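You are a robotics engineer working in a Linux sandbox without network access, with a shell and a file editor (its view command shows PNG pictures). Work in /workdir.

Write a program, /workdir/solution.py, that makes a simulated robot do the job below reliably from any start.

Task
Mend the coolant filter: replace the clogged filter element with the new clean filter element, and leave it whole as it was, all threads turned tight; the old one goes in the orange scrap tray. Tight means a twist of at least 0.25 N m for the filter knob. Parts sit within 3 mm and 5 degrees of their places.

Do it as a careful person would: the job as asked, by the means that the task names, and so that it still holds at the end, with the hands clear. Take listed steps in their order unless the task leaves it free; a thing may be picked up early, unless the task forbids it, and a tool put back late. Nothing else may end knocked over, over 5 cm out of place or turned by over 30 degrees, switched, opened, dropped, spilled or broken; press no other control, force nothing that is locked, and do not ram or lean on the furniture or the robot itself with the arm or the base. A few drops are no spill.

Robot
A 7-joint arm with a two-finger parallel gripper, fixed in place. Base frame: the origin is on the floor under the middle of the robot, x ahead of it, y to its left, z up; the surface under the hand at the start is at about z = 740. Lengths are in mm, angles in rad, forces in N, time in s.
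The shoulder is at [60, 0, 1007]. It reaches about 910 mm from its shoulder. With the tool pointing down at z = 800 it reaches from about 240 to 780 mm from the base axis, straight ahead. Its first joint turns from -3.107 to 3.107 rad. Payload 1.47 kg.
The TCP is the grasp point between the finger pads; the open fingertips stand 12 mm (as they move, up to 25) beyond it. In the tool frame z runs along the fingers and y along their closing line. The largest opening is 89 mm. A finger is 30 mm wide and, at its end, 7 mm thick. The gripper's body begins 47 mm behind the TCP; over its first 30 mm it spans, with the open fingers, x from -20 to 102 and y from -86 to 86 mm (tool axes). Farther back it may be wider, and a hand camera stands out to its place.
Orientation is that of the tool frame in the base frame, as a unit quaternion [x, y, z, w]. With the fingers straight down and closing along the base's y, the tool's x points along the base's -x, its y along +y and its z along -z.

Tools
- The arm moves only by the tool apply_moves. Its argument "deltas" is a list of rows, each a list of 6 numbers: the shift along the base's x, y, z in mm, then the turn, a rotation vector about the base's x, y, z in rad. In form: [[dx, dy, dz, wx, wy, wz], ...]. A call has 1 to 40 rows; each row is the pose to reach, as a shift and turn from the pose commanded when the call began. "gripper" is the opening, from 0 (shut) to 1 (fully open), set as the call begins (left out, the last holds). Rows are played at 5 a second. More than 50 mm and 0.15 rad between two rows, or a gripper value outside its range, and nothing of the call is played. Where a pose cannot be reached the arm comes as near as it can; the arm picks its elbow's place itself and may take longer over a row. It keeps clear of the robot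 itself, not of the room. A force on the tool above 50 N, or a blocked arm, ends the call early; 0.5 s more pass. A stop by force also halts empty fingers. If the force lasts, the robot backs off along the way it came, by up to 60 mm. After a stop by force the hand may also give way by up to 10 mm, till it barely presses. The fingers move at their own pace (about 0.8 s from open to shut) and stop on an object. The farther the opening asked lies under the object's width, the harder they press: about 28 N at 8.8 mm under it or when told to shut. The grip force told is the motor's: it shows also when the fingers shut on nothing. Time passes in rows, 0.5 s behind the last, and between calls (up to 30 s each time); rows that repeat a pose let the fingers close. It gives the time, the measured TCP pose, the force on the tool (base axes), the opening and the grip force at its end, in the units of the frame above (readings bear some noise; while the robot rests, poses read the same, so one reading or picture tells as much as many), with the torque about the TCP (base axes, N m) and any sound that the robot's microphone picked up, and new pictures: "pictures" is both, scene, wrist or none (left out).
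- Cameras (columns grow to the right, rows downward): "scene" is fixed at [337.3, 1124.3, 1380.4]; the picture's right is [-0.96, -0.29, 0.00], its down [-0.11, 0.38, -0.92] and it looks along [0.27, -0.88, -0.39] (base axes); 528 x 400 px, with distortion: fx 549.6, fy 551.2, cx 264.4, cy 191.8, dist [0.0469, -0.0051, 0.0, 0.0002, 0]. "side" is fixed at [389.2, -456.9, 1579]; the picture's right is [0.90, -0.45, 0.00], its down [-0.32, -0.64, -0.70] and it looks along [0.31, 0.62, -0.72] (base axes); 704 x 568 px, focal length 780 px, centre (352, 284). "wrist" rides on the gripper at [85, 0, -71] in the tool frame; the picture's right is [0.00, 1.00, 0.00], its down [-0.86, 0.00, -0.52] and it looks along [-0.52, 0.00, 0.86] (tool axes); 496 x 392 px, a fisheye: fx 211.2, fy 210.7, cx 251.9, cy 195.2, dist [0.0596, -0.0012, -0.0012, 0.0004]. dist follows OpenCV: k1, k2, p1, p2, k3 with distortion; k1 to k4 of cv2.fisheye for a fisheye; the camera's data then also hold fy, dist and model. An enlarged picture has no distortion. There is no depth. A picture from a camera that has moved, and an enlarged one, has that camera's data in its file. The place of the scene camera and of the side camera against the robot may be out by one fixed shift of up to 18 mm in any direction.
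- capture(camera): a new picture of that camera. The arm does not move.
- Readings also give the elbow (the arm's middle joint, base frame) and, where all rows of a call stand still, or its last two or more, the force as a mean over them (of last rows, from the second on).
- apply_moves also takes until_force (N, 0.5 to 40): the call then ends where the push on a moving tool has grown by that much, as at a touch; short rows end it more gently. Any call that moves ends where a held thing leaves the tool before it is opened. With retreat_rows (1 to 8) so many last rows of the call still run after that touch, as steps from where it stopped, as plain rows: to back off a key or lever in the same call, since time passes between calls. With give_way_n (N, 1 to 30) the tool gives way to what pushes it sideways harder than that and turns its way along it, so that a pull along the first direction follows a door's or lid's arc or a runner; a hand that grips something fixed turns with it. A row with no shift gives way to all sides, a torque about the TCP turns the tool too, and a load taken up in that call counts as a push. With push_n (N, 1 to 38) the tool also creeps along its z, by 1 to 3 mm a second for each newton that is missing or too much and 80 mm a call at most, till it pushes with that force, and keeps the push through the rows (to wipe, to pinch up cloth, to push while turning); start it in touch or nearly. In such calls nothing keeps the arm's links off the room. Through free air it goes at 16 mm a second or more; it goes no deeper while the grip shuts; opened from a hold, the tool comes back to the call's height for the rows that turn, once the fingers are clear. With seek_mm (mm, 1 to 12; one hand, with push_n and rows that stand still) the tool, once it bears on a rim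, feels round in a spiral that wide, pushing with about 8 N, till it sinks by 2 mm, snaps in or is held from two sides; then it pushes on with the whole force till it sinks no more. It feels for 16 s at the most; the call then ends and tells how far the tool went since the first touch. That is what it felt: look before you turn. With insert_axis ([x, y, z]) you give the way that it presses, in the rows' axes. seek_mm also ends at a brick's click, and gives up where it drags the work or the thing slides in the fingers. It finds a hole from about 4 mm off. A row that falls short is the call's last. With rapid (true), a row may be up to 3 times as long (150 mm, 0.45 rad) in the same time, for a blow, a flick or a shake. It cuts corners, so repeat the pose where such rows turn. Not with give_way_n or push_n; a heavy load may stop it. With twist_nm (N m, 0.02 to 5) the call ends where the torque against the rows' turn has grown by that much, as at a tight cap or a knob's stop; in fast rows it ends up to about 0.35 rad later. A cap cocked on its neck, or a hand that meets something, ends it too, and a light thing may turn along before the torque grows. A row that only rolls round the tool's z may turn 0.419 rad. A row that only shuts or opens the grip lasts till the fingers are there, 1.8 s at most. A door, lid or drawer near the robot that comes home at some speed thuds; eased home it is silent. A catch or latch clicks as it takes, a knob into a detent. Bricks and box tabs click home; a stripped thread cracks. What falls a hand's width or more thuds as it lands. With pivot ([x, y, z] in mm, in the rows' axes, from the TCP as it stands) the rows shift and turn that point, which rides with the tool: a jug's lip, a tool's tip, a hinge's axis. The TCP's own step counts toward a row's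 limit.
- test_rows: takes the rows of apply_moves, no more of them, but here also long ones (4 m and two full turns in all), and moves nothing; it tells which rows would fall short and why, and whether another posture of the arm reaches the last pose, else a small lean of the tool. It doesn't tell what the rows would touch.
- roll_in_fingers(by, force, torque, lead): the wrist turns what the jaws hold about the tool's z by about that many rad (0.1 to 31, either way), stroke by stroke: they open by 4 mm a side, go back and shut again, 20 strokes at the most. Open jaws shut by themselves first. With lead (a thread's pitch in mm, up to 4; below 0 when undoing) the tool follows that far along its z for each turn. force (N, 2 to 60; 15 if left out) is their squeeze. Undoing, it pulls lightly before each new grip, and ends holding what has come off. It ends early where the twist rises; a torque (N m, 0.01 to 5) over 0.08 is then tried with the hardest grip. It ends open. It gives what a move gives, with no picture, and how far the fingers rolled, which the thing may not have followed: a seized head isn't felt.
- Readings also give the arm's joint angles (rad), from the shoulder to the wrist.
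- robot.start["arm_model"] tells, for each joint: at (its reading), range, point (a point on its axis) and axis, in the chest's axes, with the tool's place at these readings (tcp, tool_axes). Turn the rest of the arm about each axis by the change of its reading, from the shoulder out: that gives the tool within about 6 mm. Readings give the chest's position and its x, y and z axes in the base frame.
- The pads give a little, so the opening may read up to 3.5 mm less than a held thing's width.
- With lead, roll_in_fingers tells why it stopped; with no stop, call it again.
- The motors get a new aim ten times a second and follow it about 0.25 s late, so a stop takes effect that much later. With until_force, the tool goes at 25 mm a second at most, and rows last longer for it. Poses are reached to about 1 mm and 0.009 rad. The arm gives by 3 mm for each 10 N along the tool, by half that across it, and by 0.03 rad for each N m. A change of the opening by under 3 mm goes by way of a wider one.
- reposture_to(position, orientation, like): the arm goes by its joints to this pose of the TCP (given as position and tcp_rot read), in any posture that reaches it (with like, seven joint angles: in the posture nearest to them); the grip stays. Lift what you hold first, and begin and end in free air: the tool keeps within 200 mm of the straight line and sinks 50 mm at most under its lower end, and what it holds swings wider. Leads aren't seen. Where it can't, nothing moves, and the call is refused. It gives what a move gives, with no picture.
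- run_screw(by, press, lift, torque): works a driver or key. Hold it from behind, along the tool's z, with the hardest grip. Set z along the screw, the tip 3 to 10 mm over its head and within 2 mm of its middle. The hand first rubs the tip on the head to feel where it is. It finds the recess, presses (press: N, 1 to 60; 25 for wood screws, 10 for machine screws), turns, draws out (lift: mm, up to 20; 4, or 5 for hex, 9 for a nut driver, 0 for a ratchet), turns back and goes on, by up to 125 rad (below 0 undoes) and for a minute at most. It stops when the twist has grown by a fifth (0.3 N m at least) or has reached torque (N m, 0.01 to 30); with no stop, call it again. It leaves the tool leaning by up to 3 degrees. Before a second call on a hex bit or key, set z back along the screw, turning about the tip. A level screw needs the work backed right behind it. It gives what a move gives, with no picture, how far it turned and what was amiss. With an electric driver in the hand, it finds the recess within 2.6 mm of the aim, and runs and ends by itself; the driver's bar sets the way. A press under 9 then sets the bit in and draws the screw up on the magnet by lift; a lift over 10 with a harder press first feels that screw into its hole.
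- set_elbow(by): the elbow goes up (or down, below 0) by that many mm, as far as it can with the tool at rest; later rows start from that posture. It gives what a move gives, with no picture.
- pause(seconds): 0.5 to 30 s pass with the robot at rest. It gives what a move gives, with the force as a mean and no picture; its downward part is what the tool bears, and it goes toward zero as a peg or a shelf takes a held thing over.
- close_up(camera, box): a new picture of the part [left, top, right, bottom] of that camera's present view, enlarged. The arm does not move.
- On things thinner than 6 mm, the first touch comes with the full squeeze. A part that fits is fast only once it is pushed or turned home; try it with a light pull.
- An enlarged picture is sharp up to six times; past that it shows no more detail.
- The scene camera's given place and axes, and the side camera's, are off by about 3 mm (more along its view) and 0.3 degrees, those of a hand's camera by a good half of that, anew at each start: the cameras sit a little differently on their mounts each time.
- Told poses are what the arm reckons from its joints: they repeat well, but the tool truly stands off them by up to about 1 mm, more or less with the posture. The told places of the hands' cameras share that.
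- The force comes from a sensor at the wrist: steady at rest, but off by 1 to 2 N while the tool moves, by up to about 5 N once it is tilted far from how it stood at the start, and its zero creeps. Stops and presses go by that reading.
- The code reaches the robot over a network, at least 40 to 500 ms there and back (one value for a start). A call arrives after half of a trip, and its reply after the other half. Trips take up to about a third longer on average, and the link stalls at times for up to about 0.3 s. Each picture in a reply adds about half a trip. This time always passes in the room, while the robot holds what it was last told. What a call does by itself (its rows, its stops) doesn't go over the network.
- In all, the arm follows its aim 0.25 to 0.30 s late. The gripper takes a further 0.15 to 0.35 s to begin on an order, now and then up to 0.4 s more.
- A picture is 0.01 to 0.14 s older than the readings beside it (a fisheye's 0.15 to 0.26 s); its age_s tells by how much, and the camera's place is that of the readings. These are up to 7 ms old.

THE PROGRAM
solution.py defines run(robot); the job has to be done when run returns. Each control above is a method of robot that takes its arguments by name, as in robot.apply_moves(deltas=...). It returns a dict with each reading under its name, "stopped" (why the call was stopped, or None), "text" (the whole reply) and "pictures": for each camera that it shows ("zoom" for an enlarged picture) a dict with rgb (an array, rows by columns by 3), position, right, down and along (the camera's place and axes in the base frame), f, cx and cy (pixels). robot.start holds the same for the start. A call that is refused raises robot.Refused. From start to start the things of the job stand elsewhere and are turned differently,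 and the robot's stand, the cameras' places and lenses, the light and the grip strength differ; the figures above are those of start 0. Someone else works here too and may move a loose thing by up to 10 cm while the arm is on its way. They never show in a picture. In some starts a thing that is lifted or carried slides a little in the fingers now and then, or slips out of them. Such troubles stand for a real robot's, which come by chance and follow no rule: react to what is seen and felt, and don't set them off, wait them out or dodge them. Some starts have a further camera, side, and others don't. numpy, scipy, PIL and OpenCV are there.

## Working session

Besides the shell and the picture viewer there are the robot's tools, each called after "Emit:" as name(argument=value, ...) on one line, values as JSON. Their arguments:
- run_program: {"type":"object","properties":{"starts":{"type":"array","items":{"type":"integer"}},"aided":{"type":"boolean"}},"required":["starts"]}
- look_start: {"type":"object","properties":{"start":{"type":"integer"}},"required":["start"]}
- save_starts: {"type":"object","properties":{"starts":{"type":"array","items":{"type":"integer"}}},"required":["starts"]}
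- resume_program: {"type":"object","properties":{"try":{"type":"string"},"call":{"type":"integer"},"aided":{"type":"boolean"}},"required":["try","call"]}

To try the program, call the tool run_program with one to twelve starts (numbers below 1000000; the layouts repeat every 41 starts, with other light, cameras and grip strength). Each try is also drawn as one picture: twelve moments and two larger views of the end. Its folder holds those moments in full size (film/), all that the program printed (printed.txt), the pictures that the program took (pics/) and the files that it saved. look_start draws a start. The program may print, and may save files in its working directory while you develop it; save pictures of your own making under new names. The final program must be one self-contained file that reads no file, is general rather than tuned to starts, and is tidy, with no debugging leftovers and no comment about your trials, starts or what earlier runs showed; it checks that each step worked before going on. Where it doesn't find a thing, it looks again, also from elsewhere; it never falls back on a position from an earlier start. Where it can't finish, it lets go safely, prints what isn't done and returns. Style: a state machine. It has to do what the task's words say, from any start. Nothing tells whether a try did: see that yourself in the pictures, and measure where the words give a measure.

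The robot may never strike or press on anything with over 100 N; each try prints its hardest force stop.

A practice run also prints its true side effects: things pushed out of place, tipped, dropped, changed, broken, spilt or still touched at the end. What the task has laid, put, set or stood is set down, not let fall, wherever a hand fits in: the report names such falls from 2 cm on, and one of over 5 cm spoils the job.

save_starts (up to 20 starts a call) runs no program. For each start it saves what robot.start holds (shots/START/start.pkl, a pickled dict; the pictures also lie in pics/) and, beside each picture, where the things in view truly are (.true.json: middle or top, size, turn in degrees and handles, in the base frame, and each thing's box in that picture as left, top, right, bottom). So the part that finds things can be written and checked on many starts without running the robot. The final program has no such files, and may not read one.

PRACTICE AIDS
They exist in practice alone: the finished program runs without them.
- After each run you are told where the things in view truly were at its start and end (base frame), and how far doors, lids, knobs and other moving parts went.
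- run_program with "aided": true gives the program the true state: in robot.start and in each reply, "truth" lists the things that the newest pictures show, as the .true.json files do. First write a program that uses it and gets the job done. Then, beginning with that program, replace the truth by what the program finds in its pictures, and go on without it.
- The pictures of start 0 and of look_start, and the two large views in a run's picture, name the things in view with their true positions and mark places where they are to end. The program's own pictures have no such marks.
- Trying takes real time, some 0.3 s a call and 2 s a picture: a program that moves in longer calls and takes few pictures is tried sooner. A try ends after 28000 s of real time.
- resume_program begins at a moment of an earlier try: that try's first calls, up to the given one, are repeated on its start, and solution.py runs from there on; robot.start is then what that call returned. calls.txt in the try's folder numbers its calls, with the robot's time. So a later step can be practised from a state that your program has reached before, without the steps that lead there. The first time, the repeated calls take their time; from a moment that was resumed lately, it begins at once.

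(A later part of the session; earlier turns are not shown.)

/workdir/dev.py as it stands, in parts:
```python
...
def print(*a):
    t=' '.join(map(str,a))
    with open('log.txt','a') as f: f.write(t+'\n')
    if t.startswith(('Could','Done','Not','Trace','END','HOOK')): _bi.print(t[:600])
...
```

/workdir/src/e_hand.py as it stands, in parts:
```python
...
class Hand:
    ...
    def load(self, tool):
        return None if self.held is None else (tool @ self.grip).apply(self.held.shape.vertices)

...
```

```bash
cd /workdir && cat src/f_job.py; cat dev.py; cat h_drop.py; cat ed.py
```

```text
# ------------------------------------------------------------- state machine

class State(Enum):
    SURVEY = "find the filter, the clean element and the tray"
    MEASURE = "measure where the stud is"
    REMOVE_KNOB = "unscrew the knob and set it aside"
    REMOVE_BOWL = "lift off the bowl"
    SCRAP_ELEMENT = "put the clogged element in the scrap tray"
    FIT_ELEMENT = "fit the clean element"
    FIT_BOWL = "put the bowl back"
    START_KNOB = "start the knob on its thread"
    SCREW_KNOB = "screw the knob down"
    TRY_KNOB = "make sure that the knob is tight"
    INSPECT = "look the work over"
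    RECOVER = "get clear after a setback"
    GIVE_UP = "set down what is held"
    LET_GO = "let go and draw the hand back"
    DONE = "done"


STEPS = list(State)[:list(State).index(State.RECOVER)]
TRIES_PER_STEP = 12
SEARCHES_IN_VAIN = 3


class Job:
    """Each state is a method that checks its own result and returns the next state."""

    def __init__(self, robot):
        self.whole = Part("filter", BOWL_UNDER_KNOB, looks_blue)
        self.knob = Part("knob", KNOB, looks_black, SEAT_Z + BOWL.height, grip_depth=-3.0)
        self.bowl = Part("bowl", BOWL, looks_blue, ends_alike=True)
        self.clogged = Part("clogged element", ELEMENT, looks_brown)
        self.clean = Part("clean element", ELEMENT, looks_white, ends_alike=True)
        self.bench = Bench([self.knob, self.bowl, self.clogged, self.clean])
        self.arm = Arm(robot)
        self.camera = HandCamera(robot, self.arm)
        self.hand = Hand(self.arm, self.camera, self.bench)
        self.step = State.SURVEY    # where the job goes on after a setback
        self.setbacks = Counter()
        self.vain_searches = 0
        self.knob_twist = None      # as measured on the finished filter

    def run(self):
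        state = State.SURVEY
        while state is not State.DONE:
            if state in STEPS:
                self.step = state
            try:
                state = getattr(self, state.name.lower())()
            except Exception as trouble:
                print(f"Could not {state.value}: {trouble}")
                state = self.after_trouble(state, trouble)

    def after_trouble(self, state, trouble):
        if state is State.LET_GO:
            return State.DONE
        if state is State.GIVE_UP:
            return State.LET_GO
        self.setbacks[self.step] += 1
        self.vain_searches += isinstance(trouble, Lost)
        if self.vain_searches >= SEARCHES_IN_VAIN or self.setbacks[self.step] >= TRIES_PER_STEP:
            return State.GIVE_UP
        return State.RECOVER

    def go_back(self, step, reason):
        self.step = step
        raise Setback(reason)

    # ---- taking the filter apart

    def survey(self):
        view = self.hand.look_out(LOOKOUTS[0])
        self.bench.outline(view)
        self.hand.find(self.whole)
        stud = at_height(self.whole.pose.p, BENCH_Z)
        self.bench.head = Pose(stud, turn(port_heading(view, stud) * Z))
        self.hand.find(self.clean)
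        if self.bench.tray is None:
            self.hand.find_tray()
        return State.MEASURE

    def measure(self):
        """Look at the bowl from all round: that tells both its axis and how the camera sits on the hand."""
        top = self.knob.seat
        equations, sightings = [], []
        for roll in (2.4, 0.8, -0.8, -2.4, USUAL_ROLL):
            self.hand.travel(self.hand.over_stud(top + 70, roll), FULL_OPENING)
            if not self.hand.look_at(self.whole):
                self.go_back(State.SURVEY, "the filter is not where it seemed to be")
            equations.append(np.c_[X, Y, -self.arm.pose.R])
            sightings.append(self.whole.pose.apply(Z * BOWL.height / 2) - top * Z)
        solution = np.linalg.lstsq(np.vstack(equations), np.concatenate(sightings), rcond=None)[0]
        self.bench.head = Pose(at_height(solution, BENCH_Z), self.bench.head.R)
        self.camera.mount_error += solution[2:]
        for part in (self.knob, self.bowl, self.clogged):
            part.pose = part.resting(self.bench.head.p, part.seat)
        return State.REMOVE_KNOB

    def remove_knob(self):
        self.unscrew_knob()
        self.clear_away(self.knob)
        return State.REMOVE_BOWL

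    def remove_bowl(self):
        self.clear_away(self.bowl)
        return State.SCRAP_ELEMENT

    def scrap_element(self):
        hand, part = self.hand, self.clogged
        if hand.held is None:
            hand.take(part, hand.locate(part, any_way_up=True))
        hand.set_in_tray()
        if not self.bench.in_tray(part):
            raise Setback("the clogged element is not in the tray")
        return State.FIT_ELEMENT if self.knob_twist is None else State.INSPECT

    # ---- putting it together

    def fit_element(self):
        self.fit(self.clean, [STUD_TIP_Z, STUD_TIP_Z - 30, SEAT_Z])
        return State.FIT_BOWL

    def fit_bowl(self):
        self.fit(self.bowl, [SEAT_Z + ELEMENT.height, SEAT_Z + 13, SEAT_Z + 6, SEAT_Z])
        return State.START_KNOB

    def start_knob(self):
        """Set the knob on the stud, give it most of a turn under a light push, and try it with a pull."""
        hand = self.hand
        self.unscrew_knob()
        self.hold_squarely(self.knob)
        hand.thread_on([STUD_TIP_Z - 2], roll=-2.5)
        self.arm.play([self.arm.pose] * 3, push_n=5)
        for _ in range(2):
            if not self.arm.play(hand.turned(2.5, 20), push_n=5, twist_nm=0.2):
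                raise Setback("the knob binds on the stud")
        if not hand.tug():
            raise Setback("the knob's thread has not caught")
        hand.release()
        return State.SCREW_KNOB

    def screw_knob(self):
        stopped = False
        for _ in range(8):
            self.hand.locate(self.knob)
            if stopped and self.bench.seated(self.knob):
                return State.TRY_KNOB
            if stopped or not self.bench.on_stud(self.knob):
                break
            stopped = bool(self.spin_knob(31, TIGHTENING_TORQUE)) or self.bench.seated(self.knob)
        self.go_back(State.START_KNOB, "the knob does not run down to the bowl")

    def try_knob(self):
        """Turn on in small steps, and read the twist that the knob bears at rest."""
        hand, arm = self.hand, self.arm
        hand.locate(self.knob)
        self.straddle_knob()
        unloaded = arm.reading["moment"][2]
        hand.close_on(self.knob)
        arm.play([arm.measured] * 2)
        hand.look_in_hand()
        twists = [0.0]
        while len(twists) < 32 and twists[-1] < TIGHTENING_TORQUE:
            arm.play(hand.turned(0.025, 1) * 3)
            twists.append(arm.reading["moment"][2] - unloaded)
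        hand.release()
        if max(twists) < TIGHT_TORQUE or not self.bench.seated(self.knob):
            self.go_back(State.SCREW_KNOB, "the knob still turns")
        self.knob_twist = max(twists)
        return State.INSPECT

    def inspect(self):
        self.hand.find(self.clogged)
        if not self.bench.in_tray(self.clogged):
            self.go_back(State.SCRAP_ELEMENT, "the clogged element is no longer in the tray")
        print(f"Done: the element is changed, the old one is in the tray, the knob bears {self.knob_twist:.2f} N m.")
        return State.DONE

    # ---- when a step fails

    def recover(self):
        self.arm.play([self.arm.pose] * 3)
        self.hand.notice_slip()
        if self.hand.held is None:
            self.hand.withdraw()
        else:
            self.hand.lift()
        return self.step

    def give_up(self):
        print("Not done: " + "; ".join(step.value for step in STEPS[STEPS.index(self.step):]))
        if self.hand.held is not None:
            self.hand.set_aside(self.arm.pose.p)
        return State.LET_GO

    def let_go(self):
        if self.hand.held is not None:
            self.hand.let_go()
        self.hand.withdraw()
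        return State.DONE

    # ---- shared by several states

    def straddle_knob(self):
        """Bring the open fingers round the knob, with the tool on the stud's axis."""
        z = self.knob.pose.p[2] + KNOB.height / 2 - self.knob.grip_depth
        self.hand.move(self.hand.over_stud(z + 30))
        if self.hand.feel(self.hand.over_stud(z), 25, 6):
            raise Setback("the fingers do not get round the knob")

    def spin_knob(self, by, torque):
        """Run the knob along its thread for a while; gives the reason if it stopped early."""
        self.straddle_knob()
        grip = self.arm.pose.inverse() @ self.knob.pose
        reason = self.arm.roll(by, torque)
        self.knob.pose = self.arm.pose @ grip
        return reason

    def unscrew_knob(self):
        """If the knob is on the stud, turn it off and lift it."""
        hand, knob = self.hand, self.knob
        for _ in range(8):
            if hand.held is None and (knob.pose is None or self.bench.on_stud(knob)):
                hand.locate(knob)
            if not self.bench.on_stud(knob):
                return
            if "come off" in self.spin_knob(-31, LOOSENING_TORQUE):
                hand.close_on(knob)
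                hand.lift()
        raise Setback("the knob does not come off")

    def clear_away(self, part):
        """See to it that a part is on the bench, well away from the filter."""
        hand = self.hand
        for _ in range(3):
            if hand.held is None:
                if part.pose is None:
                    hand.find(part)
                if level_distance(part.pose.p, self.bench.head.p) > 75:
                    return
                hand.take(part, hand.locate(part))
            hand.set_aside(self.bench.head.p)
        raise Setback(f"the {part.name} is still at the filter")

    def hold_squarely(self, part):
        """Take a part, and set it down for a new grip until it hangs straight in the fingers."""
        hand = self.hand
        for _ in range(6):
            if hand.held is None:
                hand.take(part, hand.locate(part))
            if hand.holds_squarely():
                return
            hand.set_aside(540 * unit(at_height(self.arm.pose.p, 0)))
        raise Setback(f"cannot get a straight grip on the {part.name}")

    def fit(self, part, narrows):
        hand = self.hand
        if hand.held is None and (part.pose is None or self.bench.on_stud(part)):
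            hand.locate(part)
            if self.bench.seated(part):
                return
        self.hold_squarely(part)
        hand.thread_on(narrows)
        hand.release()
        if not self.bench.seated(part):
            raise Setback(f"the {part.name} is not on its seat")


def run(robot):
    Job(robot).run()


# ===== development log (not part of the final program)
import pickle as _pk, time as _tm, traceback as _tb
np.set_printoptions(precision=2, suppress=True, linewidth=220)
_NAMES={'filter':'filter bowl','knob':'filter knob','bowl':'filter bowl','clogged element':'clogged filter element','clean element':'clean filter element'}
import builtins as _bi
def print(*a):
    t=' '.join(map(str,a))
    with open('log.txt','a') as f: f.write(t+'\n')
    if t.startswith(('Could','Done','Not','Trace','END','HOOK')): _bi.print(t[:600])
class _Spy:
    def __init__(s,r): s.r=r; s.start=r.start; s.Refused=r.Refused; s.n=0; s.truth={}; s.t=0
    def __getattr__(s,name):
        def f(**k):
            r=getattr(s.r,name)(**k); s.n+=1
            for t in r.get('truth',[]): s.truth[t['name']]=t
            if 'position' in r:
                s.t=r['time']
                o={a:(round(b,2) if isinstance(b,float) else b) for a,b in k.items() if a!='deltas'}
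                known=('time','position','tcp_rot','force','mean force','moment','width','grasp_force','joint angles','elbow','joints allow','chest')
                extra=[l for l in r['text'].split('\n') if not l.startswith(known)]
                extra=[e.replace("the force on the tool changed by as much as was asked; the commanded pose now lies on the row's line, as far along as the tool got",'TOUCH') for e in extra]
                print(f"   [{s.n}] t={r['time']} {name if name!='apply_moves' else len(k['deltas'])} {o or ''} p={r['position']} F={r['force']} M={r['moment']} w={r['width']} g={r['grasp_force']} q={np.round(r['joint angles'],1).tolist()} el={np.round(r['elbow']).tolist()} q7={r['joint angles'][6]}",*extra)
            return r
        return f
_LOG=[]
def _install(spy):
    g=globals(); s0=search; t0=fit_tray
    def s1(view,part,guesses,offsets,*a,**k):
        c=_tm.process_time(); fit=s0(view,part,guesses,offsets,*a,**k); t=spy.truth.get(_NAMES[part.name])
        gp=view.tool.inverse()@fit.pose
        print(f"  FIT [{spy.n}] {part.name} n={len(guesses)} p={fit.pose.p} ax={fit.pose.axis} tilt={np.degrees(angle_between(fit.pose.axis,Z)):.1f} sup={fit.support:.2f} col={fit.colour:.2f} intool={gp.p} lean={np.degrees(lean_of(gp)):.1f}",
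              f"err={fit.pose.p-t['centre']} ttilt={t['tilt']}" if t else '', f"{_tm.process_time()-c:.1f}s")
        _LOG.append(dict(call=spy.n,part=part.name,p=fit.pose.p,R=fit.pose.R,sup=fit.support,col=fit.colour,truth=t,view=view._id,guess=(guesses[0].p,guesses[0].R)))
        return fit
    def t1(view,load=None):
        p=t0(view,load); t=spy.truth.get('orange scrap tray')
        print('  TRAY',p and (p.p,round(np.degrees(heading_of(p.R[:,0])))),t and (t['top'],t['yaw'])); return p
    g['search']=s1; g['fit_tray']=t1
    v0=HandCamera.view
    def v1(self,picture,tool=None):
        v=v0(self,picture,tool)
        if tool is None:
            v._id=len(_VIEWS); P=lambda x:(x.p,x.R)
            _VIEWS.append(dict(call=spy.n,pic={k:b for k,b in picture.items() if k!='rgb'},camera=P(v.camera),tool=P(v.tool),aim=P(self.arm.pose),measured=P(self.arm.measured),mount=P(self.mount),merr=self.mount_error.copy(),width=v.width,bench=self.bench_colour,truth=dict(spy.truth),sum=int(np.asarray(picture['rgb']).sum())))
        return v
    HandCamera.view=v1
    for st in State:
        if st is State.DONE: continue
        def mk(f,st):
            def w(self):
                print(f'== {st.name} t={spy.t} call={spy.n}')
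                try: r=f(self)
                except Setback: raise
                except Exception: print(_tb.format_exc()); raise
                if st is State.MEASURE: print('  HEAD',self.bench.head.p,np.degrees(heading_of(self.bench.head.R[:,0])),'mount',self.camera.mount_error)
                return r
            return w
        setattr(Job,st.name.lower(),mk(getattr(Job,st.name.lower()),st))
_VIEWS=[]
def _hook(job,spy): pass
def run(robot):
    spy=_Spy(robot); _install(spy)
    try:
        job=Job(spy); _hook(job,spy); job.run()
    except Exception: print(_tb.format_exc())
    finally: _pk.dump((_VIEWS,_LOG),open('log.pkl','wb'))
    print('END',job.step.name,{k.name:v for k,v in job.setbacks.items()})

def _hook(job,spy):
    rng=np.random.default_rng(int(abs(np.asarray(spy.start['pictures']['wrist']['rgb']).sum())))
    hand,arm=job.hand,job.arm; m0=hand.move
    todo={(State.REMOVE_KNOB,State.START_KNOB)[rng.integers(2)],(State.REMOVE_BOWL,State.FIT_BOWL)[rng.integers(2)],State.SCRAP_ELEMENT,State.FIT_ELEMENT}
    todo=set(rng.choice(sorted(todo,key=lambda s:s.name),2,replace=False))
    def move(target,width=None):
        if hand.held is not None and job.step in todo and level_distance(target.p,arm.pose.p)>60:
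            todo.discard(job.step); P=arm.path(target,130.0); k=rng.integers(1,len(P)); w=arm.width
            arm.play(P[:k]); p=arm.pose.p; arm.play(P[k:],gripper=(w+6)/89); arm.grip(w-14); spy.pause(seconds=2)
            print('HOOK dropped',hand.held.name,'at',p)
            hand.check_load()
        m0(target,width)
    hand.move=move
import os; os.chdir('/workdir')
A,B,C,D,E,F=('src/'+n+'.py' for n in ('a_head','b_shape','c_vision','d_arm','e_hand','f_job'))
def sub(path, old, new):
    s=open(path).read()
    assert s.count(old)==1, (path, s.count(old), old)
    open(path,'w').write(s.replace(old,new))
def between(path, a, b, new):
    s=open(path).read(); assert s.count(a)==1,(a,s.count(a)); i=s.index(a); j=s.index(b,i+1) if b else len(s)
    open(path,'w').write(s[:i]+new+s[j:])
```

```bash
cd /workdir && cat lg.py show.py dv.py; ls runs | tail -15; for s in 41 59 14 15 17 48 46; do echo "=== $s"; grep -E "^(Could|Done|Not|END|HOOK)" runs/017_start$s/log.txt | uniq -c | cut -c1-220 | head -20; done
```

```text
# lg.py run from to [f]: compact log between calls (f: fits only)
import sys,re
a,b=int(sys.argv[2]),int(sys.argv[3]); c=0
for l in open(f'/workdir/runs/{sys.argv[1]}/log.txt'):
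    m=re.search(r'^(?:   |  FIT )\[(\d+)\]',l)
    if m: c=int(m.group(1))
    if a<=c<=b and not (len(sys.argv)>4 and l.startswith('   [')):
        l=re.sub(r' t=[\d.]+| M=\[.*?\]| q=\[.*?\]| el=\[.*?\]| g=[\d.]+| [\d.]+s$|np.float64|; the commanded.*|\'| element','',l.rstrip())
        l=re.sub(r'(p|intool|err)=\[(.*?)\]',lambda m:m.group(1)+'='+','.join('%.0f'%float(x) for x in m.group(2).replace(',',' ').split()),l)
        print(re.sub(r' +',' ',l).replace('until_force','uf').replace('gripper','g').replace('stopped in row','')[:200])
# show.py run out call call ... : the fits drawn on the pictures of these calls
import sys; from dv import *
r=Run(sys.argv[1]); ims=[]
for c in map(int,sys.argv[3:]):
    c=min((d["call"] for d in r.views),key=lambda k:abs(k-c)); v=r.at(c); fs=[f for f in r.fits if f['call']==c]
    fs=sorted(fs,key=lambda f:-f['sup']-.4*f['col'])[:1]
    im=draw(v,[(PARTS[f['part']].shape,Pose(f['p'],f['R'])) for f in fs],2)
    k=560/im.shape[1]; im=cv2.resize(im,None,fx=k,fy=k,interpolation=cv2.INTER_AREA)
    cv2.putText(im,f"{c} "+' '.join(f"{f['part']} {f['sup']:.2f} {f['col']:.2f}" for f in fs),(4,16),0,0.55,(255,255,0),1); ims.append(im)
sheet(ims,sys.argv[2],min(3,len(ims)))
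import json,glob,numpy as np,cv2
from PIL import Image
src=''.join(open(f).read() for f in sorted(glob.glob('/workdir/src/[a-c]_*.py')))
exec(src)
def campose(d): return Pose(d['position'],Rotation.from_matrix(np.array([d['right'],d['down'],d['along']]).T).as_matrix())
MOUNT=Pose([85.2,0.2,-70.1],Rotation.from_matrix(np.array([[0,1,0],[-0.8553,0,-0.5181],[-0.5181,0,0.8553]]).T).as_matrix())
def load(png,width=89,corr=None):
    d=json.load(open(png[:-4]+'.json')); d['rgb']=np.array(Image.open(png).convert('RGB'))
    c=campose(d); tool=c@MOUNT.inverse()
    return View(d,c if corr is None else c@corr,tool,width,np.array([165,135,100.]))
def draw(view,items,S=2):
    im=cv2.resize((255*(view.rgb/255)**0.7).astype(np.uint8),None,fx=S,fy=S,interpolation=cv2.INTER_CUBIC)
    for shape,pose in items:
        _,px,_=view.lines(shape,pose)
        for u in px: cv2.circle(im,tuple(np.rint(((u+0.5)*S-0.5)*16).astype(int)),22,(0,255,0),-1,cv2.LINE_AA,4)
    return im
def sheet(ims,out,cols):
    h=max(i.shape[0] for i in ims);w=max(i.shape[1] for i in ims)
    M=np.zeros((h*((len(ims)+cols-1)//cols),w*cols,3),np.uint8)
    for k,i in enumerate(ims): M[k//cols*h:k//cols*h+i.shape[0],k%cols*w:k%cols*w+i.shape[1]]=i
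    Image.fromarray(M).save(out)
knob=Part('knob',KNOB,looks_black,858,-3); bowl=Part('bowl',BOWL,looks_blue); whole=Part('filter',BOWL_UNDER_KNOB,looks_blue); new=Part('clean element',ELEMENT,looks_white); old=Part('clogged element',ELEMENT,looks_brown)
PARTS={p.name:p for p in (knob,bowl,whole,new,old)}
np.set_printoptions(precision=2,suppress=True,linewidth=200)
def crop(view,items,size=500):
    im=draw(view,items,3); px=np.concatenate([view.project(p.apply(s.vertices)) for s,p in items])*3
    c=(px.min(0)+px.max(0))/2; h=int((px.max(0)-px.min(0)).max()*1.15)
    return cv2.resize(cv2.getRectSubPix(im,(h,h),tuple(c)),(size,size),interpolation=cv2.INTER_AREA)


import pickle,os
class Run:
    def __init__(s,n):
        s.dir=sorted(glob.glob('/workdir/runs/'+(n if isinstance(n,str) else '%03d_*'%n)))[0]; s.views,s.fits=pickle.load(open(s.dir+'/log.pkl','rb')); s._p=None
    def view(s,i):
        if s._p is None:
            s._p={int(np.array(Image.open(f).convert('RGB')).sum()):f for f in glob.glob(s.dir+'/pics/*.png')}
        d=s.views[i]; pic=dict(d['pic']); pic['rgb']=np.array(Image.open(s._p[d['sum']]).convert('RGB'))
        b=next(v['bench'] for v in s.views if v['bench'] is not None)
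        v=View(pic,Pose(*d['camera']),Pose(*d['tool']),d['width'],b); v.d=d; v.file=s._p[d['sum']]; return v
    def at(s,call): return s.view(next(i for i,d in enumerate(s.views) if d['call']==call))
015_start59
016_start49
016_start59
017_start14
017_start15
017_start17
017_start18
017_start19
017_start3
017_start41
017_start42
017_start43
017_start46
017_start48
017_start59
=== 41
      1 HOOK dropped clean element at [680.03  25.4  940.43]
      1 Could not fit the clean element: the clean element slipped out of the fingers
      3 Could not fit the clean element: cannot get a straight grip on the clean element
      7 Could not fit the clean element: the clean element did not come to rest where it should
      1 Could not fit the clean element: it found no way there; nothing moved
      1 Not done: fit the clean element; put the bowl back; start the knob on its thread; screw the knob down; make sure that the knob is tight; look the work over
      1 Could not set down what is held: it found no way there; nothing moved
      1 END FIT_ELEMENT {'FIT_ELEMENT': 12}
=== 59
      1 Could not lift off the bowl: the bowl slipped out of the fingers
      1 HOOK dropped clogged element at [580.86  70.7  939.63]
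      1 Could not put the clogged element in the scrap tray: the clogged element slipped out of the fingers
      1 Could not fit the clean element: a move was stopped: stopped in row 8: the held thing left the tool; the commanded pose is now the measured one
      1 HOOK dropped clean element at [624.25 -24.87 941.13]
      1 Could not fit the clean element: the clean element slipped out of the fingers
      1 Could not put the bowl back: a move was stopped: stopped in row 9: the held thing left the tool; the commanded pose is now the measured one
     11 Could not put the bowl back: it found no way there; nothing moved
      1 Not done: put the bowl back; start the knob on its thread; screw the knob down; make sure that the knob is tight; look the work over
      1 Could not set down what is held: it found no way there; nothing moved
      1 END FIT_BOWL {'REMOVE_BOWL': 1, 'SCRAP_ELEMENT': 1, 'FIT_ELEMENT': 2, 'FIT_BOWL': 12}
=== 14
      1 HOOK dropped knob at [544.73  80.39 920.82]
      1 Could not unscrew the knob and set it aside: the knob slipped out of the fingers
      1 HOOK dropped clogged element at [652.88 198.28 939.65]
      1 Could not put the clogged element in the scrap tray: the clogged element slipped out of the fingers
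      1 Could not start the knob on its thread: cannot get a straight grip on the knob
     11 Could not start the knob on its thread: the arm fell short of a pose
      1 Not done: start the knob on its thread; screw the knob down; make sure that the knob is tight; look the work over
      1 Could not set down what is held: the arm fell short of a pose
      1 END START_KNOB {'REMOVE_KNOB': 1, 'SCRAP_ELEMENT': 1, 'START_KNOB': 12}
=== 15
      1 HOOK dropped clean element at [621.33 109.67 940.75]
      1 Could not fit the clean element: the clean element slipped out of the fingers
      1 HOOK dropped knob at [495.03  67.38 920.54]
      1 Could not start the knob on its thread: the knob slipped out of the fingers
      3 Could not start the knob on its thread: cannot get a straight grip on the knob
      1 Could not start the knob on its thread: the knob did not come to rest where it should
      7 Could not start the knob on its thread: the arm fell short of a pose
      1 Not done: start the knob on its thread; screw the knob down; make sure that the knob is tight; look the work over
      1 Could not set down what is held: the arm fell short of a pose
      1 END START_KNOB {'FIT_ELEMENT': 1, 'START_KNOB': 12}
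=== 17
      1 HOOK dropped bowl at [668.35 -10.99 952.19]
      1 Could not lift off the bowl: the bowl slipped out of the fingers
      1 HOOK dropped clogged element at [670.08 242.27 939.95]
      1 Could not put the clogged element in the scrap tray: the clogged element slipped out of the fingers
     12 Could not put the bowl back: the bowl is out of reach
      1 Not done: put the bowl back; start the knob on its thread; screw the knob down; make sure that the knob is tight; look the work over
      1 END FIT_BOWL {'REMOVE_BOWL': 1, 'SCRAP_ELEMENT': 1, 'FIT_BOWL': 12}
=== 48
      1 HOOK dropped bowl at [626.9   81.53 952.27]
      1 Could not lift off the bowl: the bowl slipped out of the fingers
     12 Could not put the bowl back: the bowl is out of reach
      1 Not done: put the bowl back; start the knob on its thread; screw the knob down; make sure that the knob is tight; look the work over
      1 END FIT_BOWL {'REMOVE_BOWL': 1, 'FIT_BOWL': 12}
=== 46
      1 HOOK dropped clogged element at [631.25 104.2  939.82]
      1 Could not put the clogged element in the scrap tray: the clogged element slipped out of the fingers
      1 Could not put the clogged element in the scrap tray: the arm fell short of a pose
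      2 Could not put the clogged element in the scrap tray: a move was stopped: stopped in row 6: the force on the tool passed its limit at 50 N (the readings are from after the stop); the commanded pose is now the meas
      1 Could not put the clogged element in the scrap tray: the arm fell short of a pose
      1 Could not put the clogged element in the scrap tray: a move was stopped: stopped in row 5: the force on the tool passed its limit at 50 N (the readings are from after the stop); the commanded pose is now the meas
      1 Could not put the clogged element in the scrap tray: a move was stopped: stopped in row 6: the force on the tool passed its limit at 50 N (the readings are from after the stop); the commanded pose is now the meas
      2 Could not put the clogged element in the scrap tray: a move was stopped: stopped in row 5: the force on the tool passed its limit at 50 N (the readings are from after the stop); the commanded pose is now the meas
      1 Could not put the clogged element in the scrap tray: the arm fell short of a pose
      1 Could not put the clogged element in the scrap tray: a move was stopped: stopped in row 6: the force on the tool passed its limit at 71 N (the readings are from after the stop); the commanded pose is now the meas
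      1 Could not put the clogged element in the scrap tray: a move was stopped: stopped in row 6: the force on the tool passed its limit at 54 N (the readings are from after the stop); the commanded pose is now the meas
      1 Not done: put the clogged element in the scrap tray; fit the clean element; put the bowl back; start the knob on its thread; screw the knob down; make sure that the knob is tight; look the work over
      1 END SCRAP_ELEMENT {'SCRAP_ELEMENT': 12}
```

```bash
cd /workdir && grep -n "HOOK\|^==\|Could" runs/017_start41/log.txt | head -30; n=$(grep "== FIT_ELEMENT" runs/017_start41/log.txt | sed -n 2p | sed 's/.*call=//'); python3 lg.py 017_start41 $n $((n+70)) | cut -c1-190
```

```text
1:== SURVEY t=0 call=0
12:== MEASURE t=12.8 call=10
29:== REMOVE_KNOB t=41.8 call=25
62:== REMOVE_BOWL t=250.5 call=58
83:== SCRAP_ELEMENT t=285.9 call=79
107:== FIT_ELEMENT t=323.4 call=102
131:HOOK dropped clean element at [680.03  25.4  940.43]
132:Could not fit the clean element: the clean element slipped out of the fingers
133:== RECOVER t=364.2 call=125
137:== FIT_ELEMENT t=367.9 call=128
257:Could not fit the clean element: cannot get a straight grip on the clean element
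258:== RECOVER t=559.1 call=253
261:== FIT_ELEMENT t=566.4 call=255
374:Could not fit the clean element: cannot get a straight grip on the clean element
375:== RECOVER t=737.6 call=373
378:== FIT_ELEMENT t=745.0 call=375
488:Could not fit the clean element: cannot get a straight grip on the clean element
489:== RECOVER t=911.6 call=490
492:== FIT_ELEMENT t=918.6 call=492
551:Could not fit the clean element: the clean element did not come to rest where it should
552:== RECOVER t=1006.0 call=550
558:== FIT_ELEMENT t=1013.0 call=554
568:Could not fit the clean element: the clean element did not come to rest where it should
569:== RECOVER t=1027.5 call=562
575:== FIT_ELEMENT t=1034.4 call=566
585:Could not fit the clean element: the clean element did not come to rest where it should
586:== RECOVER t=1048.7 call=574
592:== FIT_ELEMENT t=1055.4 call=578
602:Could not fit the clean element: the clean element did not come to rest where it should
603:== RECOVER t=1070.1 call=586
 [128] 2 {uf: 15} p=729,31,941 F=[-0.7, 0.1, 0.1] w=60.1 q7=-1.52
== FIT_ELEMENT call=128
 [129] 16 {g: 1.0} p=454,37,1146 F=[-1.0, 0.2, 0.2] w=88.9 q7=-0.133
 [130] 2 {g: 1.0} p=454,37,1146 F=[-1.0, 0.3, 0.2] w=88.9 q7=-0.133
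 TRAY (array([648., 256., 744.]), 125) ([648.0, 258.0, 744.0], -55.0)
 FIT [132] clean n=25 p=629,-17,763 ax=[ 0.84 0.54 -0. ] tilt=90.0 sup=0.97 col=0.91 intool=-54,72,415 lean=121.4 err=-2,-1,1 ttilt=90
 [133] 26 {g: (0.74)} p=641,-9,922 F=[-0.6, -0.3, 0.4] w=65.9 q7=2.738
 [134] 6 {g: (0.74)} p=641,-9,832 F=[-0.1, -0.1, -0.2] w=65.9 q7=2.768
 FIT [135] clean n=1 p=632,-16,763 ax=[0.84 0.54 0.01] tilt=89.3 sup=0.93 col=0.90 intool=-0,-1,71 lean=-79.3 err=1,-0,1 ttilt=90
 [136] 2 {g: (0.74)} p=644,-8,831 F=[-0.2, -0.1, 0.0] w=65.9 q7=2.759
 FIT [137] clean n=1 p=631,-16,762 ax=[0.84 0.54 0.01] tilt=89.3 sup=0.93 col=0.92 intool=3,1,70 lean=-79.3 err=0,-0,0 ttilt=90
 [138] 2 p=642,-9,817 F=[-0.3, -0.3, -0.1] w=65.9 q7=2.765
 [139] 13 {uf: 6} p=635,-14,772 F=[-0.2, 0.0, 0.3] w=65.9 q7=2.787
 FIT [140] clean n=1 p=631,-16,763 ax=[0.84 0.54 0.01] tilt=89.3 sup=0.80 col=0.88 intool=4,0,10 lean=-79.3 err=-0,-0,1 ttilt=90
 [141] 2 {g: 0.34} p=635,-14,772 F=[-0.1, 0.0, 0.6] w=43.3 q7=2.787
 [142] 6 {uf: 18} p=635,-14,782 F=[-0.2, -0.2, -0.4] w=43.3 q7=2.782
 [143] 9 p=635,-13,923 F=[-0.1, -0.6, -0.2] w=43.3 q7=2.719
 FIT [144] clean n=3 p=631,-16,912 ax=[0.84 0.54 0.01] tilt=89.4 sup=0.76 col=0.97 intool=3,0,11 lean=-79.4 err=-0,0,0 ttilt=90
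 [145] 24 p=535,-20,922 F=[-0.8, 0.2, -0.3] w=43.3 q7=-0.084
 [146] 2 p=535,-20,922 F=[-0.6, 0.3, -0.3] w=43.3 q7=-0.084
 [148] 8 p=534,-19,812 F=[-0.9, -0.1, 0.1] w=43.3 q7=0.157
 FIT [149] clean n=3 p=540,-19,802 ax=[-1. 0. 0.] tilt=89.9 sup=0.80 col=0.97 intool=3,1,11 lean=-79.3 err=1,0,1 ttilt=89
 [150] 11 {uf: 5} p=535,-20,777 F=[-0.4, 0.0, -0.5] w=43.3 q7=0.26
 [151] 14 {uf: 3} p=535,-20,773 F=[-0.6, -0.2, 0.1] w=43.3 q7=0.272  6: TOUCH
 [152] 12 {uf: 3} p=535,-20,773 F=[-0.8, 0.1, 0.9] w=43.3 q7=0.272  3: TOUCH
 [153] 2 {g: 0.74} p=535,-20,773 F=[-0.4, 0.0, 0.4] w=65.9 q7=0.272
 [154] 7 p=523,-19,831 F=[-0.4, 0.0, 0.2] w=65.9 q7=0.061
 FIT [155] clean n=1 p=540,-22,763 ax=[-1. 0. 0.] tilt=89.7 sup=0.94 col=1.00 intool=4,3,71 lean=-79.1 err=0,0,1 ttilt=90
 [156] 6 p=524,-19,922 F=[-0.8, 0.2, 0.1] w=65.9 q7=-0.131
 [157] 6 {g: (0.74)} p=498,-22,924 F=[-1.3, 0.2, 0.7] w=65.9 q7=-0.485
 [158] 6 {g: (0.74)} p=498,-21,824 F=[-1.1, 0.0, 0.2] w=65.9 q7=-1.627
 FIT [159] clean n=1 p=539,-22,762 ax=[-1. 0. 0.01] tilt=89.5 sup=0.96 col=1.00 intool=5,1,74 lean=-59.5 err=-1,0,-0 ttilt=90
 [160] 2 p=504,-22,810 F=[-1.0, 0.0, 0.2] w=65.9 q7=-2.058
 [161] 12 {uf: 6} p=527,-22,771 F=[-1.1, 0.3, 0.3] w=65.9 q7=-2.227
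 FIT [162] clean n=1 p=540,-22,763 ax=[-1. -0. -0.01] tilt=90.6 sup=0.86 col=0.98 intool=8,1,13 lean=-60.6 err=-0,0,1 ttilt=90
 [163] 2 p=528,-21,772 F=[-1.3, 0.4, 0.4] w=65.9 q7=-2.222
 [164] 2 {g: 0.34} p=528,-21,772 F=[-1.2, 0.5, 0.4] w=43.7 q7=-2.22
 [165] 6 {uf: 18} p=527,-22,782 F=[-1.2, 0.2, 0.0] w=43.7 q7=-2.173
 [166] 9 p=527,-22,923 F=[-1.1, 0.1, 0.0] w=43.7 q7=-2.559
 FIT [167] clean n=3 p=539,-21,914 ax=[-1. 0.01 -0. ] tilt=90.3 sup=0.85 col=0.97 intool=6,0,14 lean=-60.2 err=0,1,1 ttilt=90
 [168] 2 p=528,-20,923 F=[-1.2, 0.2, 0.2] w=43.7 q7=-2.548
 [170] 8 p=528,-20,812 F=[-0.5, -0.2, -0.2] w=43.7 q7=-1.838
 FIT [171] clean n=3 p=540,-19,802 ax=[-1. 0. -0.01] tilt=90.5 sup=0.85 col=0.92 intool=6,0,14 lean=-60.6 err=0,1,0 ttilt=90
 [172] 11 {uf: 5} p=528,-19,776 F=[-1.0, 0.1, 0.1] w=43.7 q7=-2.115
 [173] 14 {uf: 3} p=528,-20,772 F=[-1.1, 0.1, 0.2] w=43.7 q7=-2.135  5: TOUCH
 [174] 12 {uf: 3} p=528,-20,772 F=[-1.3, 0.3, 0.7] w=43.7 q7=-2.135  4: TOUCH
 [175] 2 {g: 0.74} p=528,-20,772 F=[-1.0, 0.3, 0.3] w=65.5 q7=-2.135
 [176] 7 p=498,-19,824 F=[-1.7, -0.2, 0.2] w=65.5 q7=-1.435
 FIT [177] clean n=1 p=540,-16,763 ax=[-1. -0. 0.01] tilt=89.6 sup=0.94 col=1.00 intool=6,-3,73 lean=-60.1 err=-0,-1,1 ttilt=90
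 [178] 2 {g: (0.74)} p=497,-16,825 F=[-1.1, 0.5, 0.1] w=65.5 q7=-1.529
 FIT [179] clean n=1 p=539,-15,762 ax=[-1. -0. 0.] tilt=89.8 sup=0.95 col=1.00 intool=6,0,75 lean=-59.9 err=-1,-0,0 ttilt=90
 [180] 2 p=505,-16,811 F=[-0.8, -0.2, -0.2] w=65.5 q7=-1.869
 [181] 13 {uf: 6} p=527,-16,772 F=[-0.8, 0.1, 0.4] w=65.5 q7=-2.169
 FIT [182] clean n=1 p=540,-15,762 ax=[-1. -0. -0.01] tilt=90.4 sup=0.86 col=0.99 intool=7,0,14 lean=-60.6 err=-0,0,0 ttilt=90
 [183] 2 {g: 0.34} p=527,-16,772 F=[-0.7, 0.1, 0.8] w=42.5 q7=-2.168
 [184] 6 {uf: 18} p=527,-16,781 F=[-0.8, 0.2, -0.4] w=42.5 q7=-2.115
 [185] 9 p=527,-15,924 F=[-1.2, 0.2, -0.2] w=42.5 q7=-2.487
 FIT [186] clean n=3 p=540,-15,913 ax=[-1. -0.01 0.01] tilt=89.5 sup=0.79 col=0.90 intool=6,0,15 lean=-59.8 err=-0,0,0 ttilt=90
 [187] 2 p=527,-21,924 F=[-1.2, 0.7, 0.0] w=42.5 q7=-2.489
 [189] 8 p=527,-20,811 F=[-1.3, 0.3, -0.5] w=42.5 q7=-1.82
 FIT [190] clean n=3 p=540,-19,802 ax=[-1. -0. -0.02] tilt=91.1 sup=0.77 col=0.94 intool=7,0,15 lean=-61.0 err=0,1,1 ttilt=90
 [191] 11 {uf: 5} p=527,-20,777 F=[-1.0, 0.3, -0.3] w=42.5 q7=-2.084
 [192] 14 {uf: 3} p=527,-20,772 F=[-1.5, 0.1, 0.5] w=42.5 q7=-2.11  6: TOUCH
 [193] 11 {uf: 3} p=527,-20,772 F=[-1.7, 0.6, 1.0] w=42.5 q7=-2.105  4: TOUCH
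 [194] 2 {g: 0.74} p=527,-20,772 F=[-1.1, 0.6, 0.1] w=65.5 q7=-2.105
 [195] 7 p=498,-20,824 F=[-1.1, 0.2, 0.1] w=65.5 q7=-1.164
 FIT [196] clean n=1 p=540,-20,762 ax=[-1. -0. 0.01] tilt=89.7 sup=0.96 col=1.00 intool=7,1,75 lean=-60.7 err=0,0,1 ttilt=90
 [197] 2 {g: (0.74)} p=498,-20,823 F=[-0.8, 0.5, -0.1] w=65.5 q7=-1.524
 FIT [198] clean n=1 p=540,-19,762 ax=[-1. -0. 0.01] tilt=89.6 sup=0.94 col=1.00 intool=6,0,74 lean=-59.8 err=-0,1,1 ttilt=90
```

```bash
cd /workdir && ls shots; python3 - <<'E'
import pickle,glob,numpy as np
np.set_printoptions(precision=2,suppress=True,linewidth=200)
for f in sorted(glob.glob('shots/*/start.pkl'),key=lambda s:int(s.split('/')[1])):
    d=pickle.load(open(f,'rb')); m=d['arm_model']
    print(f.split('/')[1],d['chest position'],np.array(m['point'][0]),d['position'],d['joint angles'])
for k,v in m.items(): print(k,np.array(v) if not isinstance(v,str) else v)
print(d.keys())
E
grep -E "^\s+\[(15[6-9]|16[0-9]|170)\]" runs/017_start41/log.txt | sed 's/F=.*q=\[/q=[/' | cut -c1-200
```

```text
0
1
10
11
12
13
14
15
16
17
18
19
2
3
4
5
6
7
8
9
0 [-0.1, 0.0, 1007.1] [60.  0.  0.] [394.5, -242.1, 1087.4] [-0.7, -0.222, 0.063, 1.93, 0.016, 1.433, 2.501]
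1 [-0.1, 0.0, 1006.9] [60.  0.  0.] [447.6, -115.0, 1087.5] [-0.749, -0.272, 0.393, 1.955, 0.105, 1.44, 2.761]
2 [-0.1, 0.1, 1006.8] [60.  0.  0.] [413.0, 292.2, 1078.4] [0.686, -0.07, 0.005, 1.799, 0.0, 1.412, -2.45]
3 [0.2, 0.0, 1007.2] [60.  0.  0.] [428.5, -18.1, 1103.6] [-1.511, -0.848, 0.894, 1.957, 0.637, 1.758, 2.456]
4 [0.2, 0.2, 1007.1] [60.  0.  0.] [391.8, 9.4, 1083.6] [1.438, -0.984, -0.808, 2.112, -0.665, 1.78, -2.391]
5 [-0.1, -0.2, 1007.0] [60.  0.  0.] [385.1, 370.1, 1090.6] [0.85, 0.052, 0.0, 1.627, 0.0, 1.463, -2.292]
6 [0.1, -0.0, 1006.9] [60.  0.  0.] [341.5, 312.6, 1130.0] [0.833, -0.175, 0.005, 1.763, 0.002, 1.553, -2.306]
7 [-0.0, -0.1, 1007.0] [60.  0.  0.] [475.6, 242.9, 1147.4] [0.353, 0.054, 0.185, 1.459, -0.01, 1.628, -2.606]
8 [-0.1, -0.1, 1007.1] [60.  0.  0.] [456.4, -202.8, 1098.2] [-0.572, -0.108, 0.093, 1.784, 0.01, 1.466, 2.66]
9 [0.1, -0.0, 1007.0] [60.  0.  0.] [349.1, 303.6, 1165.1] [0.791, -0.147, 0.017, 1.628, 0.002, 1.66, -2.334]
10 [-0.1, -0.0, 1007.0] [60.  0.  0.] [386.4, 67.8, 1161.5] [1.45, -0.723, -0.721, 1.864, -0.469, 1.833, -2.405]
11 [0.1, -0.2, 1007.0] [60.  0.  0.] [325.3, 413.9, 1131.5] [0.998, 0.075, 0.003, 1.478, 0.0, 1.588, -2.142]
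12 [0.1, 0.0, 1007.1] [60.  0.  0.] [382.0, 86.1, 1117.1] [1.403, -0.74, -0.714, 2.028, -0.463, 1.703, -2.372]
13 [-0.0, 0.2, 1007.0] [60.  0.  0.] [428.0, -176.0, 1082.7] [-0.77, -0.251, 0.281, 1.96, 0.068, 1.422, 2.634]
14 [-0.0, -0.1, 1007.1] [60.  0.  0.] [426.0, -252.2, 1079.4] [-0.639, -0.117, 0.033, 1.847, 0.003, 1.412, 2.536]
15 [-0.1, 0.0, 1007.0] [60.  0.  0.] [277.8, 422.5, 1129.8] [1.077, 0.014, 0.017, 1.557, 0.0, 1.571, -2.047]
16 [0.1, -0.0, 1007.1] [60.  0.  0.] [365.2, 39.7, 1124.1] [1.323, -0.853, -0.67, 2.056, -0.497, 1.785, -2.417]
17 [-0.1, -0.0, 1007.1] [60.  0.  0.] [372.6, -53.3, 1094.0] [-1.854, -1.246, 0.745, 2.077, 0.806, 2.04, 2.016]
18 [0.2, 0.1, 1007.1] [60.  0.  0.] [422.3, -9.6, 1101.8] [-1.459, -0.852, 0.874, 1.983, 0.627, 1.752, 2.478]
19 [0.1, -0.0, 1007.0] [60.  0.  0.] [367.6, 247.8, 1084.3] [0.789, -0.283, -0.093, 1.997, -0.026, 1.428, -2.44]
at [ 0.79 -0.28 -0.09  2.   -0.03  1.43 -2.44]
range [[-3.05  3.05]
 [-2.02  2.06]
 [-3.05  3.05]
 [-0.05  3.16]
 [-3.05  3.05]
 [-1.66  3.11]
 [-3.05  3.05]]
point [[ 60.    0.    0. ]
 [ 60.    0.    0. ]
 [  2.2 -58.1 281.3]
 [ 41.1 -26.  295.9]
 [309.5 198.7 323.9]
 [309.5 198.7 323.9]
 [367.6 247.8 227. ]]
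axis [[ 0.    0.    1.  ]
 [-0.71  0.71  0.  ]
 [-0.2  -0.2   0.96]
 [-0.64  0.77  0.03]
 [ 0.76  0.64 -0.14]
 [-0.65  0.76 -0.  ]
 [ 0.    0.   -1.  ]]
slides [False False False False False False False]
tcp [367.6 247.9  77.2]
tool_axes [[-1. -0. -0.]
 [-0.  1.  0.]
 [ 0.  0. -1.]]
dict_keys(['stopped', 'text', 'time', 'position', 'tcp_rot', 'force', 'moment', 'width', 'grasp_force', 'joint angles', 'elbow', 'chest position', 'chest axes', 'pictures', 'arm_model'])
   [156] t=418.3 6  p=[523.6, -19.2, 922.1] q=[-0.7, -0.1, 0.7, 2.3, 0.1, 0.7, -0.1] el=[89.0, 18.0, 1303.0] q7=-0.131
   [157] t=420.1 6 {'gripper': np.float64(0.74)} p=[497.5, -22.3, 923.6] q=[-0.5, -0.3, 0.5, 2.7, 0.6, 0.3, -0.5] el=[26.0, 46.0, 1299.0] q7=-0.485
   [158] t=422.0 6 {'gripper': np.float64(0.74)} p=[498.1, -21.3, 823.9] q=[-0.3, 0.1, 0.4, 2.5, 1.8, -0.1, -1.6] el=[141.0, 1.0, 1293.0] q7=-1.627
   [160] t=423.6 2  p=[504.4, -21.8, 809.7] q=[0.0, 0.2, 0.1, 2.4, 2.2, -0.1, -2.1] el=[163.0, 9.0, 1286.0] q7=-2.058
   [161] t=426.7 12 {'until_force': 6} p=[526.9, -21.6, 770.6] q=[0.3, 0.3, -0.2, 2.3, 2.3, -0.0, -2.2] el=[205.0, 29.0, 1265.0] q7=-2.227
   [163] t=428.3 2  p=[527.8, -21.2, 771.7] q=[0.3, 0.3, -0.2, 2.3, 2.3, -0.0, -2.2] el=[205.0, 29.0, 1265.0] q7=-2.222
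   [164] t=429.9 2 {'gripper': 0.34} p=[527.7, -21.2, 771.7] q=[0.3, 0.3, -0.2, 2.3, 2.3, -0.0, -2.2] el=[205.0, 29.0, 1265.0] q7=-2.22
   [165] t=431.7 6 {'until_force': 18} p=[527.3, -21.8, 781.6] q=[0.2, 0.3, -0.1, 2.3, 2.3, -0.0, -2.2] el=[198.0, 23.0, 1270.0] q7=-2.173
   [166] t=434.2 9  p=[527.3, -22.0, 923.0] q=[-1.2, 0.3, 1.4, 2.1, 2.5, -0.5, -2.6] el=[139.0, -67.0, 1286.0] q7=-2.559
   [168] t=436.1 2  p=[528.4, -20.0, 923.1] q=[-1.2, 0.3, 1.4, 2.1, 2.5, -0.5, -2.5] el=[140.0, -66.0, 1286.0] q7=-2.548
   [170] t=438.7 8  p=[528.1, -19.8, 811.8] q=[-0.2, 0.2, 0.3, 2.3, 1.9, -0.2, -1.8] el=[177.0, -3.0, 1281.0] q7=-1.838
```

```bash
cd /workdir && for s in 14 15; do grep -n "HOOK\|^==\|Could" runs/017_start$s/log.txt | sed -n 14,34p; done
```

```text
165:== FIT_ELEMENT t=417.9 call=146
192:== FIT_BOWL t=461.6 call=172
219:== START_KNOB t=503.3 call=198
343:Could not start the knob on its thread: cannot get a straight grip on the knob
344:== RECOVER t=720.3 call=318
347:== START_KNOB t=727.6 call=320
405:Could not start the knob on its thread: the arm fell short of a pose
406:== RECOVER t=829.6 call=375
412:== START_KNOB t=833.9 call=379
414:Could not start the knob on its thread: the arm fell short of a pose
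415:== RECOVER t=840.2 call=380
421:== START_KNOB t=844.4 call=384
423:Could not start the knob on its thread: the arm fell short of a pose
424:== RECOVER t=851.0 call=385
429:== START_KNOB t=855.2 call=389
431:Could not start the knob on its thread: the arm fell short of a pose
432:== RECOVER t=857.1 call=390
438:== START_KNOB t=861.3 call=394
440:Could not start the knob on its thread: the arm fell short of a pose
441:== RECOVER t=867.0 call=395
447:== START_KNOB t=871.2 call=399
275:Could not start the knob on its thread: the knob slipped out of the fingers
276:== RECOVER t=584.0 call=227
280:== START_KNOB t=587.8 call=230
518:Could not start the knob on its thread: cannot get a straight grip on the knob
519:== RECOVER t=1035.1 call=424
522:== START_KNOB t=1042.4 call=426
641:Could not start the knob on its thread: cannot get a straight grip on the knob
642:== RECOVER t=1245.0 call=542
645:== START_KNOB t=1252.3 call=544
763:Could not start the knob on its thread: cannot get a straight grip on the knob
764:== RECOVER t=1460.2 call=658
767:== START_KNOB t=1467.4 call=660
809:Could not start the knob on its thread: the knob did not come to rest where it should
810:== RECOVER t=1538.8 call=698
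816:== START_KNOB t=1549.6 call=702
846:Could not start the knob on its thread: the arm fell short of a pose
847:== RECOVER t=1610.0 call=729
853:== START_KNOB t=1614.2 call=733
855:Could not start the knob on its thread: the arm fell short of a pose
856:== RECOVER t=1620.0 call=734
862:== START_KNOB t=1624.2 call=738
```

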